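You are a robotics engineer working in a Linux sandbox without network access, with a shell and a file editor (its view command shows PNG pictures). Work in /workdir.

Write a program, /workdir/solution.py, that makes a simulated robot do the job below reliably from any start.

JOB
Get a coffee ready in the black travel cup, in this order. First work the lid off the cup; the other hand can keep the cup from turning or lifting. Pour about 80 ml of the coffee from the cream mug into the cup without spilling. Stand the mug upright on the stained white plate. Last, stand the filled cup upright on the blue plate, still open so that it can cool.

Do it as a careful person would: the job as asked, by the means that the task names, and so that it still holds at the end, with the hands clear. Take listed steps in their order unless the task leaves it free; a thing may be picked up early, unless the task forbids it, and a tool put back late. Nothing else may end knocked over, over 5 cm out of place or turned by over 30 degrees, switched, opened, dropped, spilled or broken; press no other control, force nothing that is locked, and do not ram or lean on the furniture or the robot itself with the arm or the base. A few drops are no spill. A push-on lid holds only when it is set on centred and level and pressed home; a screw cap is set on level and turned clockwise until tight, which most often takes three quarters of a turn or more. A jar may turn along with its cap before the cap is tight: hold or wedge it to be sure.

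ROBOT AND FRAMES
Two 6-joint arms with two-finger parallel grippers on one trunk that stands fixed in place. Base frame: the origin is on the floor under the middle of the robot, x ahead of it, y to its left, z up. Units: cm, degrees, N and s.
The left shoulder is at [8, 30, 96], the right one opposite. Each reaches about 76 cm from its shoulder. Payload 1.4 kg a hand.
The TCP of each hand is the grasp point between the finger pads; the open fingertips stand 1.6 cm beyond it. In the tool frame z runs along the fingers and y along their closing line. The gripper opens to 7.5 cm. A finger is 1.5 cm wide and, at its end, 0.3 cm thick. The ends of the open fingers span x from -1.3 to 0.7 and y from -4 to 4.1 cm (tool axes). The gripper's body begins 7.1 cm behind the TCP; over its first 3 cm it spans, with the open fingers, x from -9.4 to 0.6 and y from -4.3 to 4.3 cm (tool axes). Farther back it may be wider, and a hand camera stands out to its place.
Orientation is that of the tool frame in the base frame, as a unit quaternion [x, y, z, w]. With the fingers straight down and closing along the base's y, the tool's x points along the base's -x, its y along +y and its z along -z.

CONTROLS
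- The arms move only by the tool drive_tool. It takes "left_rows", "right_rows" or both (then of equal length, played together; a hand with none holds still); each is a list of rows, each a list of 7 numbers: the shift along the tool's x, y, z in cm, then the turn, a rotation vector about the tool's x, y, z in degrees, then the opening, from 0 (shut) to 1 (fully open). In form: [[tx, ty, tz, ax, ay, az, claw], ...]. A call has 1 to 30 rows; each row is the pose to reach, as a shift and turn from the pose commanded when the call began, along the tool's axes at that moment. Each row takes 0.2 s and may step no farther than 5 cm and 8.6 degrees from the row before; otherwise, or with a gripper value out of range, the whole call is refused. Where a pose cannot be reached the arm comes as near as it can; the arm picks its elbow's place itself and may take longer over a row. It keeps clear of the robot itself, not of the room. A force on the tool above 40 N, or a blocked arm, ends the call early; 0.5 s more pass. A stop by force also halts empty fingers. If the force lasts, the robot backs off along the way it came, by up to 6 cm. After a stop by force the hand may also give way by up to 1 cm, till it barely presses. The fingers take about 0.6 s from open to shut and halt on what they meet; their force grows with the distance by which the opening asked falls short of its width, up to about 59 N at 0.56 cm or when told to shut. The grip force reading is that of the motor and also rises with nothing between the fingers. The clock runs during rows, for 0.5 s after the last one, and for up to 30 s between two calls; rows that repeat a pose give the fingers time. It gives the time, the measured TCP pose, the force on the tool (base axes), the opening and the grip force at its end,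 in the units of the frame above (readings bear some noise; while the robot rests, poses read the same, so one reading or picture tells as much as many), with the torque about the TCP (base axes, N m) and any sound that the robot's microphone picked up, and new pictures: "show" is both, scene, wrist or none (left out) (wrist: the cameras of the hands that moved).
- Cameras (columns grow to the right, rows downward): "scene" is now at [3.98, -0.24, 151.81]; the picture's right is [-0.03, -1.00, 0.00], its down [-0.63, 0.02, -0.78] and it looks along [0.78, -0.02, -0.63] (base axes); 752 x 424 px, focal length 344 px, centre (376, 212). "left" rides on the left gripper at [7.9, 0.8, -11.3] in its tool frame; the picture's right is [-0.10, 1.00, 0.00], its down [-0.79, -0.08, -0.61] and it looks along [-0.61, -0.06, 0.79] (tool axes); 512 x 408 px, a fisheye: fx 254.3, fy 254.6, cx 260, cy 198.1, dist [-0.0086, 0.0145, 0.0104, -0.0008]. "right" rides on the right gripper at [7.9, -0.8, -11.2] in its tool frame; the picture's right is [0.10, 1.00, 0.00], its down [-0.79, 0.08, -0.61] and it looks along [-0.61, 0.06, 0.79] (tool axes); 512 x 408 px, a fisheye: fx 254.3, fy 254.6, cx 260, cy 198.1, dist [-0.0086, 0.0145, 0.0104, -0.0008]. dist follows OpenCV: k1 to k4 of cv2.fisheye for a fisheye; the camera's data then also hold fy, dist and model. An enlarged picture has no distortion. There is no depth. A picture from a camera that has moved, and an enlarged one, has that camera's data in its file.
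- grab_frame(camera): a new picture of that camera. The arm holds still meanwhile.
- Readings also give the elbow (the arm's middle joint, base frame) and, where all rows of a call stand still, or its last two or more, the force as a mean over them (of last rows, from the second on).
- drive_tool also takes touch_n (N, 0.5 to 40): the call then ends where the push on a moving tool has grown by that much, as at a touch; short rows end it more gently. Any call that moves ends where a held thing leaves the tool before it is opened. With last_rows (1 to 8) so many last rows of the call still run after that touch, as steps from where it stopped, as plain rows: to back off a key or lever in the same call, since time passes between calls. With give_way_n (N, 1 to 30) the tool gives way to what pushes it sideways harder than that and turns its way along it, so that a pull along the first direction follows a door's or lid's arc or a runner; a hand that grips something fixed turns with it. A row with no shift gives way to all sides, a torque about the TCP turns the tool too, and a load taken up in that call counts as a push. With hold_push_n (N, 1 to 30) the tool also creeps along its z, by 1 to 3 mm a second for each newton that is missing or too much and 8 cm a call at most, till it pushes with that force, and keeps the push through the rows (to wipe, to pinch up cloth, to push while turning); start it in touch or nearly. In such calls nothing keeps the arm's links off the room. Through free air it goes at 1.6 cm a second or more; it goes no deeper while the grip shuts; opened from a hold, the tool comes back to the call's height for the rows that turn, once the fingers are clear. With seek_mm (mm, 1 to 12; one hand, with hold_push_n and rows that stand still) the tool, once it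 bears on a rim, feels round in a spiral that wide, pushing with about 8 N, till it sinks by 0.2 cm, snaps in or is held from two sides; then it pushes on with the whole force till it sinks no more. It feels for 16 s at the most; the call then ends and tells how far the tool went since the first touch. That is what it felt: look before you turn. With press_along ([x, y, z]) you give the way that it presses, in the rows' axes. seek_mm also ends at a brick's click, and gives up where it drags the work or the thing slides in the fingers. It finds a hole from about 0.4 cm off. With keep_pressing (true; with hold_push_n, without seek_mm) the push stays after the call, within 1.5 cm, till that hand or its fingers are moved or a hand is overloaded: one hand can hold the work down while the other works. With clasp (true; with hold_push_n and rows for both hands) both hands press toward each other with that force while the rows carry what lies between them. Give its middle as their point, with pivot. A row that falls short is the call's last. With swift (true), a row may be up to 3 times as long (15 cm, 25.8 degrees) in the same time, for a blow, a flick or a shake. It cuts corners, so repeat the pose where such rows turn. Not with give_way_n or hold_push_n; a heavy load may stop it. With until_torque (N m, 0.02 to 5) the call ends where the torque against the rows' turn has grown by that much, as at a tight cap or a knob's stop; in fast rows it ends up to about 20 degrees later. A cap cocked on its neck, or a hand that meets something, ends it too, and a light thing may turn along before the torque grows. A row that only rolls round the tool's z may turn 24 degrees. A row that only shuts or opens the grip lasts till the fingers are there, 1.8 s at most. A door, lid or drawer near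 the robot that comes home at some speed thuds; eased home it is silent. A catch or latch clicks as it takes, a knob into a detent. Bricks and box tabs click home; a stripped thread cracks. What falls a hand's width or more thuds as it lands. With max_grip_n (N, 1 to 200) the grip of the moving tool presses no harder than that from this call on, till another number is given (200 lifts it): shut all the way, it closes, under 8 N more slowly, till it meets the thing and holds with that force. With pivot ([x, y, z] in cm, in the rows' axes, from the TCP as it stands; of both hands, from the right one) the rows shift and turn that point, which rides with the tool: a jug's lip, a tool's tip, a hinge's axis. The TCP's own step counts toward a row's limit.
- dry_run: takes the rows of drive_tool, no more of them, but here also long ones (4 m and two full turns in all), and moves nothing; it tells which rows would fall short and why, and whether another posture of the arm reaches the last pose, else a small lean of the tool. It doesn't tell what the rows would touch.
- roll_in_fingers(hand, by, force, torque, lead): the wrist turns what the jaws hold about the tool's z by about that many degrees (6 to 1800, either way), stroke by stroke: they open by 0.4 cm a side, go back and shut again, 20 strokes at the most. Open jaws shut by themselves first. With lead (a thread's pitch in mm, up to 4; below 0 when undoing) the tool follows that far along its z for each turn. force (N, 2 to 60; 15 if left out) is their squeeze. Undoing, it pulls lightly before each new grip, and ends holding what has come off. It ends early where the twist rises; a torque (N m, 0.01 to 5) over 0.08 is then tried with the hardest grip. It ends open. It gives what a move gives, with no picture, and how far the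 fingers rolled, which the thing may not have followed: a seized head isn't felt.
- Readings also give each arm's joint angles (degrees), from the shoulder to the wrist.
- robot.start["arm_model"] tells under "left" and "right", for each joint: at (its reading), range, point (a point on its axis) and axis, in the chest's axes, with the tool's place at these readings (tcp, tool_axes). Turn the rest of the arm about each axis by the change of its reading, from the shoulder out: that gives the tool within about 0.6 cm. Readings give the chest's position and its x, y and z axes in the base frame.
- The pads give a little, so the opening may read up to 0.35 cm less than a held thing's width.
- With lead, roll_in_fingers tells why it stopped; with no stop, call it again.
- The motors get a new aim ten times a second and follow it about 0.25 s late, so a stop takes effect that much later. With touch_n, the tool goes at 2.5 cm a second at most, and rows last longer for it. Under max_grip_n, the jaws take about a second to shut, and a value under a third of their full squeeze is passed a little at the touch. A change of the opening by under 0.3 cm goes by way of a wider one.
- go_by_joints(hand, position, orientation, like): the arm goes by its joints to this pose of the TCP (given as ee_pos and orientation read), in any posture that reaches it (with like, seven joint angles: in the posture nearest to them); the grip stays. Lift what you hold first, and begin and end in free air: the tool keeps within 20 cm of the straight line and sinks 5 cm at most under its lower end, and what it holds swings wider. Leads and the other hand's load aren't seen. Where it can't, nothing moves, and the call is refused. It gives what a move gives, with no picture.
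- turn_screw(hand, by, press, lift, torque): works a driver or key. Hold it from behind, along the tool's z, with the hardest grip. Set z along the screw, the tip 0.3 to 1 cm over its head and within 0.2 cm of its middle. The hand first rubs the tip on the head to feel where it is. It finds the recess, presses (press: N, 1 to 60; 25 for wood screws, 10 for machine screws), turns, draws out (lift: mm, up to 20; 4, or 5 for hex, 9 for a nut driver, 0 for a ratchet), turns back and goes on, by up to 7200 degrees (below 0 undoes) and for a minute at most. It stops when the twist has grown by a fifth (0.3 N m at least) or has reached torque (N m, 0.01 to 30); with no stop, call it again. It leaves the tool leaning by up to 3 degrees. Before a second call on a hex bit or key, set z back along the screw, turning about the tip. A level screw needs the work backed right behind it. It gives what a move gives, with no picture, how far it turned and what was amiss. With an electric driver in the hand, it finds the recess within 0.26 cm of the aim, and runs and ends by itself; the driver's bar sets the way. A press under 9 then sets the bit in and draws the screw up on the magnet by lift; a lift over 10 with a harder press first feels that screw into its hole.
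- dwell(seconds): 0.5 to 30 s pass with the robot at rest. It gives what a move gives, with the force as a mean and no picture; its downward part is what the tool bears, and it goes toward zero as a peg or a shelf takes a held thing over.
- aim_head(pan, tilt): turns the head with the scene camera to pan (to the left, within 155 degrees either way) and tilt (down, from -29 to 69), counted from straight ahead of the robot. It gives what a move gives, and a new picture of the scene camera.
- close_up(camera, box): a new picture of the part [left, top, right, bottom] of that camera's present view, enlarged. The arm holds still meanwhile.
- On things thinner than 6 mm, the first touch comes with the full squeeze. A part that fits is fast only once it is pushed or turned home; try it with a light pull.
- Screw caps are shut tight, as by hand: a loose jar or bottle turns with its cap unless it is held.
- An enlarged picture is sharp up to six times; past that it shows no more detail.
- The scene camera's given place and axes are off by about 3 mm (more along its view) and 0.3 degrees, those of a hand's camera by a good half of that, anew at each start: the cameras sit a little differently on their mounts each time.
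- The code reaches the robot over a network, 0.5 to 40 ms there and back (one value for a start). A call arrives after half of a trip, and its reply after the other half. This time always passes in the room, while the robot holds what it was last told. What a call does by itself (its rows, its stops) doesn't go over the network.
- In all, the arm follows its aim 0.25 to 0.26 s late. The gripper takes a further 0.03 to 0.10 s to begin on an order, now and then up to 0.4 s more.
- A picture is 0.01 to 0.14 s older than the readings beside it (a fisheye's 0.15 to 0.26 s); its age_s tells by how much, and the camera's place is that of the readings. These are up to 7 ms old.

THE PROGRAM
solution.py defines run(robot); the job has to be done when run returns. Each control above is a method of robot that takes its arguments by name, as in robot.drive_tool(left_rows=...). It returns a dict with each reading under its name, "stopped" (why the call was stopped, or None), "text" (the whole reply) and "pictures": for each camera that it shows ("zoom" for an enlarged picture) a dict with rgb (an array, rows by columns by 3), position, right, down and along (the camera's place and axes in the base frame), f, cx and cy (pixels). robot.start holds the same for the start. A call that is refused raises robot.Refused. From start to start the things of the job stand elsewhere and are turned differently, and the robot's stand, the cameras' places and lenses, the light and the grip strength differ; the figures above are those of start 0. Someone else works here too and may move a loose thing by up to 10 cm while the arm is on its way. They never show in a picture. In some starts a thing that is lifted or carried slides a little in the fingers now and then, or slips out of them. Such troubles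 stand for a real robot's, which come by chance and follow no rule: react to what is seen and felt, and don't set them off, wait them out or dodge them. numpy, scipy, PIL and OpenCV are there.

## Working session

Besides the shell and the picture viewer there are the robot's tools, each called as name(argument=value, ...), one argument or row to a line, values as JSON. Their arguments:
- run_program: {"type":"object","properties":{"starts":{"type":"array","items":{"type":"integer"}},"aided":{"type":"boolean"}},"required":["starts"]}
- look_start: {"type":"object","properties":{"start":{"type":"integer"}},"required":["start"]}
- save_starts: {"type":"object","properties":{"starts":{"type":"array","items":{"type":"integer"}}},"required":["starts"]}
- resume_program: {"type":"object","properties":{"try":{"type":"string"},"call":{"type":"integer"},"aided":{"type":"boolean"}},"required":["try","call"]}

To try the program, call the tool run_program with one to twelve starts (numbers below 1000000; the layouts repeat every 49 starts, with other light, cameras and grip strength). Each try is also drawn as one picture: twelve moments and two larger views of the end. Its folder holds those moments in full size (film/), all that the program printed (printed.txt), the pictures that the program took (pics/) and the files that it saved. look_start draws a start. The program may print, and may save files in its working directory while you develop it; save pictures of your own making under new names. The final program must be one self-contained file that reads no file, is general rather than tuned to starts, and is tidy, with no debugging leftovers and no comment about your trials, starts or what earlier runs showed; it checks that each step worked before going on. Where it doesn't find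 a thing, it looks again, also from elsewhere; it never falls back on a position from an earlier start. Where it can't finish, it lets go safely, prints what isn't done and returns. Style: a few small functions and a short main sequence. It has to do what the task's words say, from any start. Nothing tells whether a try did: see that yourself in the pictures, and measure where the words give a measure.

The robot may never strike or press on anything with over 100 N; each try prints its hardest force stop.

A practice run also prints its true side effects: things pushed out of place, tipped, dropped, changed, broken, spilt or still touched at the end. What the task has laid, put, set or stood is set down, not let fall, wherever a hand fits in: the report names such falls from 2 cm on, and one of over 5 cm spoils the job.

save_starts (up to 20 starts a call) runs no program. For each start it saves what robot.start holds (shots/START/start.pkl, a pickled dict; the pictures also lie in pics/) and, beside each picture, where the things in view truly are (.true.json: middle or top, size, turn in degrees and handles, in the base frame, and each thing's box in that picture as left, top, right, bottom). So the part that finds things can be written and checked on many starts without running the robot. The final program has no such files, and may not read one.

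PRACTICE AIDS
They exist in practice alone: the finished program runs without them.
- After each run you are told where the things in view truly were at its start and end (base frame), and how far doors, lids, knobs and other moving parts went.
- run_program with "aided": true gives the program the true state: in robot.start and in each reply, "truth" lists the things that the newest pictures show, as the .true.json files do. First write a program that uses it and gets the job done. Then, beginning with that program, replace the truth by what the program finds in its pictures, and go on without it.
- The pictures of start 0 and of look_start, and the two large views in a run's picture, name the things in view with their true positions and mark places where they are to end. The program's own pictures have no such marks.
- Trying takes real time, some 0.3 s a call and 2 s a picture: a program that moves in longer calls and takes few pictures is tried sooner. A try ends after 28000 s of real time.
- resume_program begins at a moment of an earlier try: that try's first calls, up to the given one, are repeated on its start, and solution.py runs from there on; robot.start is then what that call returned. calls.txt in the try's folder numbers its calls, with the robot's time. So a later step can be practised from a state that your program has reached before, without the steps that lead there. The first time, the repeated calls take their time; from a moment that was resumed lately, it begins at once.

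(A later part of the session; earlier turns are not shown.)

run_program(
  starts=[39,40,41,42,43,44,45,46,47,48],
)

```text
start 39: the program ran to its end; ended at 459 s after 297 calls; force stops 0; side effects: none; picture: runs/054_start39/film.png
truly, at the start (base frame, cm): travel cup middle [62.2, -3.0, 96.4], turned -95.0 degrees; mug middle [62.1, 16.4, 96.1], turned -18.0 degrees; side plate middle [50.6, 43.9, 92.4], turned -92.0 degrees; side plate middle [46.8, -25.2, 92.4], turned 154.0 degrees; utensil drawer middle [57.6, 41.5, 75.9], slid to 0.0 (shut 0.0, open 38.0); coffee drawer middle [57.6, -23.5, 75.9], slid to 0.0 (shut 0.0, open 38.0); dish brush middle [68.5, -43.5, 93.4], turned -90.0 degrees; coffee pod middle [66.5, 50.5, 93.6], turned -90.0 degrees
truly, at the end (base frame, cm): travel cup middle [47.2, -24.4, 97.0], turned -88.0 degrees; mug middle [48.9, 44.5, 96.8], turned 141.0 degrees; side plate middle [50.6, 43.9, 92.4], turned -92.0 degrees; side plate middle [46.8, -25.2, 92.4], turned 154.0 degrees; coffee pod middle [66.5, 50.5, 93.6], turned -90.0 degrees
truly, parts that move: utensil drawer slides from 0 (shut) to 380 (open) mm: 0 at the start, 0 to 0 on the way, 0 at the end; coffee drawer slides from 0 (shut) to 380 (open) mm: 0 at the start, 0 to 0 on the way, 0 at the end
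About 82 ml poured.

start 40: the program ran to its end; ended at 373 s after 246 calls; force stops 0; side effects: none; picture: runs/054_start40/film.png
truly, at the start (base frame, cm): travel cup middle [59.5, -13.8, 96.4], turned -150.0 degrees; mug middle [48.5, 2.9, 96.1], turned 177.0 degrees; side plate middle [42.6, 26.6, 92.4], turned 37.0 degrees; side plate middle [41.9, -25.3, 92.4], turned -87.0 degrees; coffee pod middle [61.5, 35.5, 93.6], turned -90.0 degrees; utensil drawer middle [52.6, 26.5, 75.9], slid to 0.0 (shut 0.0, open 38.0); coffee pod middle [69.0, 35.5, 93.6], turned -50.0 degrees; can lid middle [68.0, 44.0, 102.4], turned -90.0 degrees; coffee drawer middle [52.6, -38.5, 75.9], slid to 0.0 (shut 0.0, open 38.0); food can middle [68.0, 44.0, 96.8], turned -90.0 degrees; pod jar lid middle [64.0, 54.0, 102.8], turned -28.0 degrees; pod jar middle [64.0, 54.0, 97.5], turned -28.0 degrees; dish brush middle [63.5, -58.5, 93.4], turned -90.0 degrees; cereal bowl middle [74.0, 24.0, 94.8], turned -90.0 degrees
truly, at the end (base frame, cm): travel cup middle [41.3, -24.3, 97.0], turned -138.0 degrees; mug middle [40.9, 26.3, 96.8], turned 162.0 degrees; side plate middle [42.6, 26.6, 92.4], turned 37.0 degrees; side plate middle [41.9, -25.3, 92.4], turned -87.0 degrees; travel cup lid middle [52.2, 42.3, 92.1], turned -137.0 degrees; pod jar lid middle [64.0, 54.0, 102.8], turned -28.0 degrees; coffee pod middle [61.5, 35.5, 93.6], turned -90.0 degrees; pod jar middle [64.0, 54.0, 97.5], turned -28.0 degrees; coffee drawer middle [52.6, -38.5, 75.9], slid to 0.0 (shut 0.0, open 38.0); can lid middle [68.0, 44.0, 102.4], turned -90.0 degrees; dish brush middle [63.5, -58.5, 93.4], turned -90.0 degrees; food can middle [68.0, 44.0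, 96.8], turned -90.0 degrees
truly, parts that move: utensil drawer slides from 0 (shut) to 380 (open) mm: 0 at the start, 0 to 0 on the way, 0 at the end; coffee drawer slides from 0 (shut) to 380 (open) mm: 0 at the start, 0 to 0 on the way, 0 at the end
About 85 ml poured.

start 41: the program ran to its end; ended at 337 s after 218 calls; force stops 0; side effects: none; picture: runs/054_start41/film.png
truly, at the start (base frame, cm): travel cup middle [59.7, -15.0, 96.4], turned -24.0 degrees; mug middle [60.1, 1.6, 96.1], turned 173.0 degrees; side plate middle [46.9, 21.8, 92.4], turned -91.0 degrees; side plate middle [50.0, -43.2, 92.4], turned 80.0 degrees; coffee drawer middle [57.6, -43.5, 75.9], slid to 0.0 (shut 0.0, open 38.0); travel cup lid middle [59.7, -15.0, 101.0], turned -24.0 degrees; utensil drawer middle [57.6, 21.5, 75.9], slid to 0.0 (shut 0.0, open 38.0); coffee pod middle [66.5, 30.5, 93.6], turned -90.0 degrees; pod jar middle [69.0, 49.0, 97.5], turned -28.0 degrees; pod jar lid middle [69.0, 49.0, 102.8], turned -28.0 degrees; food can middle [73.0, 39.0, 96.8], turned -90.0 degrees
truly, at the end (base frame, cm): travel cup middle [50.2, -43.1, 97.0], turned -26.0 degrees; mug middle [46.9, 21.9, 96.8], turned 170.0 degrees; side plate middle [46.9, 21.8, 92.4], turned -91.0 degrees; side plate middle [50.0, -43.2, 92.4], turned 80.0 degrees
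truly, parts that move: coffee drawer slides from 0 (shut) to 380 (open) mm: 0 at the start, 0 to 0 on the way, 0 at the end; utensil drawer slides from 0 (shut) to 380 (open) mm: 0 at the start, 0 to 0 on the way, 0 at the end
About 75 ml poured.

start 42: the program ran to its end; ended at 455 s after 289 calls; force stops 0; side effects: none; picture: runs/054_start42/film.png
truly, at the start (base frame, cm): travel cup middle [54.9, -5.9, 96.4], turned 17.0 degrees; mug middle [50.2, 20.0, 96.1], turned -93.0 degrees; side plate middle [49.5, 40.3, 92.4], turned 83.0 degrees; side plate middle [51.6, -28.6, 92.4], turned 177.0 degrees; utensil drawer middle [57.6, 31.5, 75.9], slid to 0.0 (shut 0.0, open 38.0); coffee drawer middle [57.6, -33.5, 75.9], slid to 0.0 (shut 0.0, open 38.0); travel cup lid middle [54.9, -5.9, 101.0], turned 17.0 degrees; coffee pod middle [66.5, 40.5, 93.6], turned -90.0 degrees; coffee pod middle [74.0, 40.5, 93.6], turned -50.0 degrees
truly, at the end (base frame, cm): travel cup middle [51.6, -30.0, 97.0], turned 27.0 degrees; mug middle [49.0, 40.0, 96.8], turned -170.0 degrees; side plate middle [49.5, 40.3, 92.4], turned 83.0 degrees; side plate middle [51.6, -28.6, 92.4], turned 177.0 degrees; travel cup lid middle [42.4, 10.8, 92.1], turned 80.0 degrees
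truly, parts that move: utensil drawer slides from 0 (shut) to 380 (open) mm: 0 at the start, 0 to 0 on the way, 0 at the end; coffee drawer slides from 0 (shut) to 380 (open) mm: 0 at the start, 0 to 0 on the way, 0 at the end
Setback: the cup hangs too loosely in the fingers.
About 84 ml poured.

start 43: the program ran to its end; ended at 475 s after 291 calls; force stops 0; side effects: none; picture: runs/054_start43/film.png
truly, at the start (base frame, cm): travel cup middle [65.5, -8.3, 96.4], turned -11.0 degrees; mug middle [44.1, -2.1, 96.1], turned -93.0 degrees; side plate middle [48.1, 22.8, 92.4], turned -171.0 degrees; side plate middle [55.0, -35.1, 92.4], turned 87.0 degrees; coffee drawer middle [57.6, -43.5, 75.9], slid to 0.0 (shut 0.0, open 38.0); utensil drawer middle [57.6, 21.5, 75.9], slid to 0.0 (shut 0.0, open 38.0); coffee pod middle [66.5, 30.5, 93.6], turned -90.0 degrees; pod jar middle [69.0, 49.0, 97.5], turned -28.0 degrees; travel cup lid middle [65.5, -8.3, 101.0], turned -11.0 degrees; pod jar lid middle [69.0, 49.0, 102.8], turned -28.0 degrees; food can middle [73.0, 39.0, 96.8], turned -90.0 degrees
truly, at the end (base frame, cm): travel cup middle [55.4, -34.7, 97.0], turned -5.0 degrees; mug middle [47.5, 22.8, 96.8], turned 179.0 degrees; side plate middle [48.1, 22.8, 92.4], turned -171.0 degrees; side plate middle [55.0, -35.1, 92.4], turned 87.0 degrees
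truly, parts that move: coffee drawer slides from 0 (shut) to 380 (open) mm: 0 at the start, 0 to 0 on the way, 0 at the end; utensil drawer slides from 0 (shut) to 380 (open) mm: 0 at the start, 0 to 0 on the way, 0 at the end
Setback: the cup is no longer where it was.
Setback: the mug hangs too loosely in the fingers.
About 77 ml poured.

start 44: the program ran to its end; ended at 380 s after 239 calls; force stops 0; side effects: none; picture: runs/054_start44/film.png
truly, at the start (base frame, cm): travel cup middle [51.3, -3.2, 96.4], turned 150.0 degrees; mug middle [65.1, -1.7, 96.1], turned -177.0 degrees; side plate middle [45.0, 17.1, 92.4], turned 173.0 degrees; side plate middle [47.8, -49.4, 92.4], turned -21.0 degrees; coffee drawer middle [57.6, -48.5, 75.9], slid to 0.0 (shut 0.0, open 38.0); travel cup lid middle [51.3, -3.2, 101.0], turned 150.0 degrees; utensil drawer middle [57.6, 16.5, 75.9], slid to 0.0 (shut 0.0, open 38.0); coffee pod middle [66.5, 25.5, 93.6], turned -90.0 degrees; pod jar middle [69.0, 44.0, 97.5], turned -28.0 degrees; pod jar lid middle [69.0, 44.0, 102.8], turned -28.0 degrees; food can middle [73.0, 34.0, 96.8], turned -90.0 degrees
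truly, at the end (base frame, cm): travel cup middle [48.8, -49.4, 97.0], turned 150.0 degrees; mug middle [43.7, 16.8, 96.8], turned -163.0 degrees; side plate middle [45.0, 17.1, 92.4], turned 173.0 degrees; side plate middle [47.8, -49.4, 92.4], turned -21.0 degrees
truly, parts that move: coffee drawer slides from 0 (shut) to 380 (open) mm: 0 at the start, 0 to 0 on the way, 0 at the end; utensil drawer slides from 0 (shut) to 380 (open) mm: 0 at the start, 0 to 0 on the way, 0 at the end
About 80 ml poured.

start 45: the program ran to its end; ended at 430 s after 282 calls; force stops 0; side effects: none; picture: runs/054_start45/film.png
truly, at the start (base frame, cm): travel cup middle [66.5, -16.1, 96.4], turned 105.0 degrees; mug middle [55.1, -2.8, 96.1], turned 174.0 degrees; side plate middle [48.2, 19.9, 92.4], turned -47.0 degrees; side plate middle [46.1, -48.1, 92.4], turned -89.0 degrees; coffee drawer middle [57.6, -48.5, 75.9], slid to 0.0 (shut 0.0, open 38.0); utensil drawer middle [57.6, 16.5, 75.9], slid to 0.0 (shut 0.0, open 38.0); coffee pod middle [66.5, 25.5, 93.6], turned -90.0 degrees; travel cup lid middle [66.5, -16.1, 101.0], turned 105.0 degrees; pod jar middle [69.0, 44.0, 97.5], turned -28.0 degrees; pod jar lid middle [69.0, 44.0, 102.8], turned -28.0 degrees; food can middle [73.0, 34.0, 96.8], turned -90.0 degrees
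truly, at the end (base frame, cm): travel cup middle [46.9, -46.7, 97.0], turned 105.0 degrees; mug middle [47.8, 20.7, 96.8], turned 149.0 degrees; side plate middle [48.2, 19.9, 92.4], turned -47.0 degrees; side plate middle [46.1, -48.1, 92.4], turned -89.0 degrees; travel cup lid middle [57.1, 37.1, 92.1], turned 137.0 degrees
truly, parts that move: coffee drawer slides from 0 (shut) to 380 (open) mm: 0 at the start, 0 to 0 on the way, 0 at the end; utensil drawer slides from 0 (shut) to 380 (open) mm: 0 at the start, 0 to 0 on the way, 0 at the end
Setback: the mug hangs too loosely in the fingers.
About 82 ml poured.

start 46: the program ran to its end; ended at 334 s after 213 calls; force stops 0; side effects: none; picture: runs/054_start46/film.png
truly, at the start (base frame, cm): travel cup middle [49.5, -14.9, 96.4], turned 160.0 degrees; mug middle [62.8, 1.6, 96.1], turned -139.0 degrees; side plate middle [46.2, 25.6, 92.4], turned -85.0 degrees; side plate middle [51.4, -45.1, 92.4], turned -171.0 degrees; travel cup lid middle [49.5, -14.9, 101.0], turned 160.0 degrees; coffee drawer middle [57.6, -43.5, 75.9], slid to 0.0 (shut 0.0, open 38.0); utensil drawer middle [57.6, 21.5, 75.9], slid to 0.0 (shut 0.0, open 38.0); coffee pod middle [66.5, 30.5, 93.6], turned -90.0 degrees; pod jar middle [69.0, 49.0, 97.5], turned -28.0 degrees; pod jar lid middle [69.0, 49.0, 102.8], turned -28.0 degrees; food can middle [73.0, 39.0, 96.8], turned -90.0 degrees
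truly, at the end (base frame, cm): travel cup middle [52.5, -45.2, 97.0], turned 160.0 degrees; mug middle [45.0, 24.9, 96.8], turned -179.0 degrees; side plate middle [46.2, 25.6, 92.4], turned -85.0 degrees; side plate middle [51.4, -45.1, 92.4], turned -171.0 degrees; pod jar lid middle [69.0, 49.0, 102.8], turned -28.0 degrees
truly, parts that move: coffee drawer slides from 0 (shut) to 380 (open) mm: 0 at the start, 0 to 0 on the way, 0 at the end; utensil drawer slides from 0 (shut) to 380 (open) mm: 0 at the start, 0 to 0 on the way, 0 at the end
About 81 ml poured.

start 47: the program ran to its end; ended at 373 s after 242 calls; force stops 0; side effects: none; picture: runs/054_start47/film.png
truly, at the start (base frame, cm): travel cup middle [58.4, -2.6, 96.4], turned 169.0 degrees; mug middle [45.5, 4.6, 96.1], turned -159.0 degrees; side plate middle [48.8, 32.3, 92.4], turned 96.0 degrees; side plate middle [48.9, -22.0, 92.4], turned 99.0 degrees; utensil drawer middle [57.6, 21.5, 75.9], slid to 0.0 (shut 0.0, open 38.0); coffee drawer middle [57.6, -43.5, 75.9], slid to 0.0 (shut 0.0, open 38.0); coffee pod middle [66.5, 30.5, 93.6], turned -90.0 degrees; travel cup lid middle [58.4, -2.6, 101.0], turned 169.0 degrees; coffee pod middle [74.0, 30.5, 93.6], turned -50.0 degrees
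truly, at the end (base frame, cm): travel cup middle [49.3, -21.5, 97.0], turned 169.0 degrees; mug middle [48.3, 33.5, 96.8], turned 147.0 degrees; side plate middle [48.8, 32.3, 92.4], turned 96.0 degrees; side plate middle [48.9, -22.0, 92.4], turned 99.0 degrees; travel cup lid middle [56.0, 49.4, 92.1], turned -132.0 degrees
truly, parts that move: utensil drawer slides from 0 (shut) to 380 (open) mm: 0 at the start, 0 to 0 on the way, 0 at the end; coffee drawer slides from 0 (shut) to 380 (open) mm: 0 at the start, 0 to 0 on the way, 0 at the end; cutlery drawer slides from 0 (shut) to 380 (open) mm: 0 at the start, 0 to 0 on the way, 0 at the end
About 82 ml poured.

start 48: the program ran to its end; ended at 399 s after 270 calls; force stops 0; side effects: none; picture: runs/054_start48/film.png
truly, at the start (base frame, cm): travel cup middle [56.4, -11.3, 96.4], turned 138.0 degrees; mug middle [49.7, 1.2, 96.1], turned -179.0 degrees; side plate middle [44.1, 21.8, 92.4], turned -82.0 degrees; side plate middle [45.5, -45.5, 92.4], turned 158.0 degrees; coffee pod middle [61.5, 30.5, 93.6], turned -90.0 degrees; utensil drawer middle [52.6, 21.5, 75.9], slid to 0.0 (shut 0.0, open 38.0); pod jar lid middle [64.0, 49.0, 102.8], turned -28.0 degrees; can lid middle [68.0, 39.0, 102.4], turned -90.0 degrees; pod jar middle [64.0, 49.0, 97.5], turned -28.0 degrees; food can middle [68.0, 39.0, 96.8], turned -90.0 degrees; coffee drawer middle [52.6, -43.5, 75.9], slid to 0.0 (shut 0.0, open 38.0); coffee pod middle [69.0, 30.5, 93.6], turned -50.0 degrees
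truly, at the end (base frame, cm): travel cup middle [46.0, -44.5, 97.0], turned 137.0 degrees; mug middle [43.1, 23.7, 96.8], turned 157.0 degrees; side plate middle [44.1, 21.8, 92.4], turned -82.0 degrees; side plate middle [45.5, -45.5, 92.4], turned 159.0 degrees; pod jar lid middle [64.0, 49.0, 102.8], turned -28.0 degrees; coffee drawer middle [52.6, -43.5, 75.9], slid to 0.0 (shut 0.0, open 38.0); pod jar middle [64.0, 49.0, 97.5], turned -28.0 degrees
truly, parts that move: utensil drawer slides from 0 (shut) to 380 (open) mm: 0 at the start, 0 to 0 on the way, 0 at the end; coffee drawer slides from 0 (shut) to 380 (open) mm: 0 at the start, 0 to 0 on the way, 0 at the end
About 82 ml poured.
```

```bash
cd /workdir; ls runs/054_start39/film runs/054_start39; python - <<'E'
import cv2,glob,numpy as np
ims=[]
for k in range(39,49):
    f=sorted(glob.glob(f'runs/054_start{k}/pics/*_scene.png'))[-1]
    im=cv2.imread(f)[70:330,80:680].copy(); cv2.putText(im,f'{k} {f[-13:-4]}',(4,16),0,0.6,(0,0,255),2); ims.append(im)
ims+=[0*ims[0]]*2
cv2.imwrite('pics/end_054.png',np.vstack([np.hstack(ims[i:i+3]) for i in range(0,12,3)]))
E
```

```text
runs/054_start39:
calls.txt
film
film.png
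pics
printed.txt
solution.py

runs/054_start39/film:
00_0s.png
01_22s.png
02_53s.png
03_78s.png
04_103s.png
05_129s.png
06_174s.png
07_218s.png
08_275s.png
09_328s.png
10_400s.png
11_459s.png
```

View /workdir/pics/end_054.png

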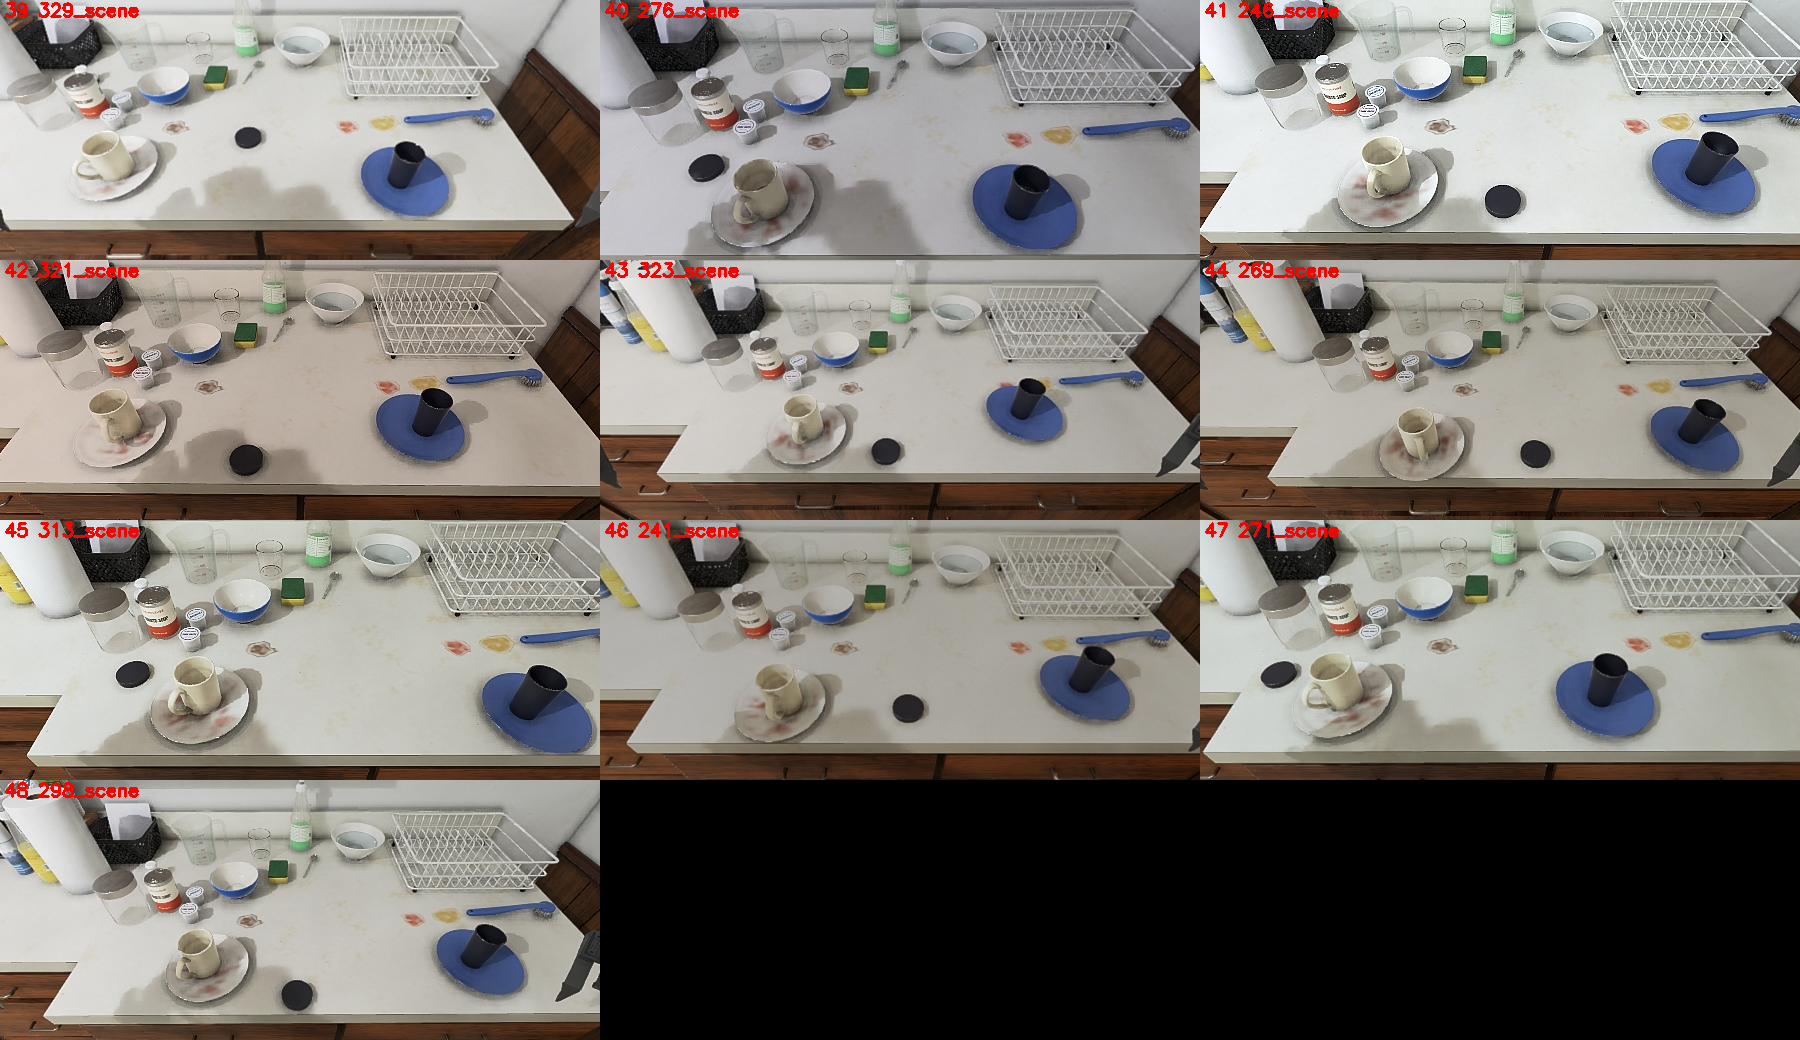

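View /workdir/runs/054_start43/film.png

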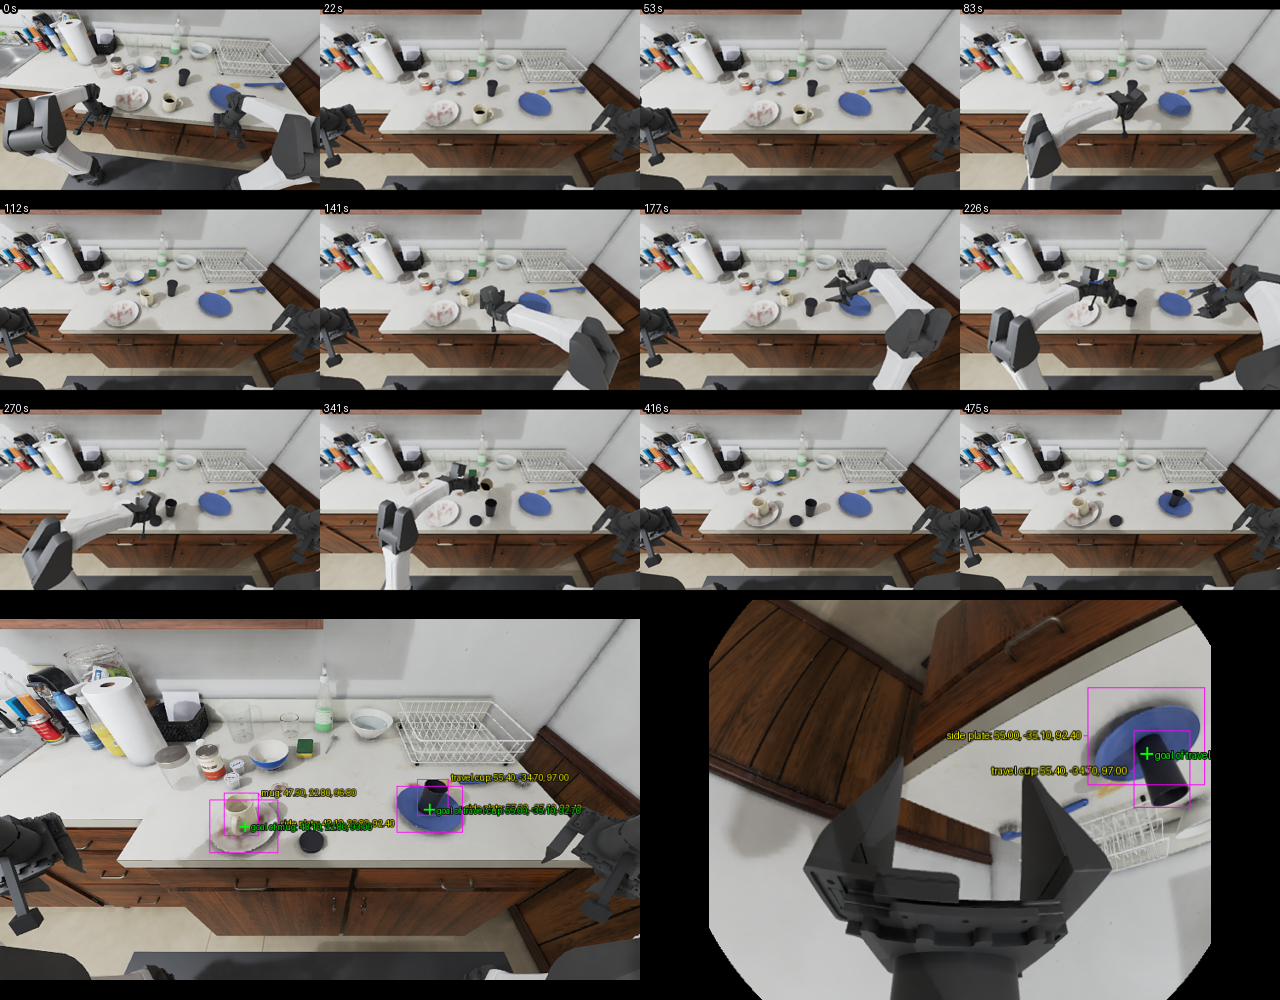

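```bash
cd /workdir && cmp solution.py runs/054_start39/solution.py && echo "solution.py is the tested build"
```

```text
solution.py is the tested build
```

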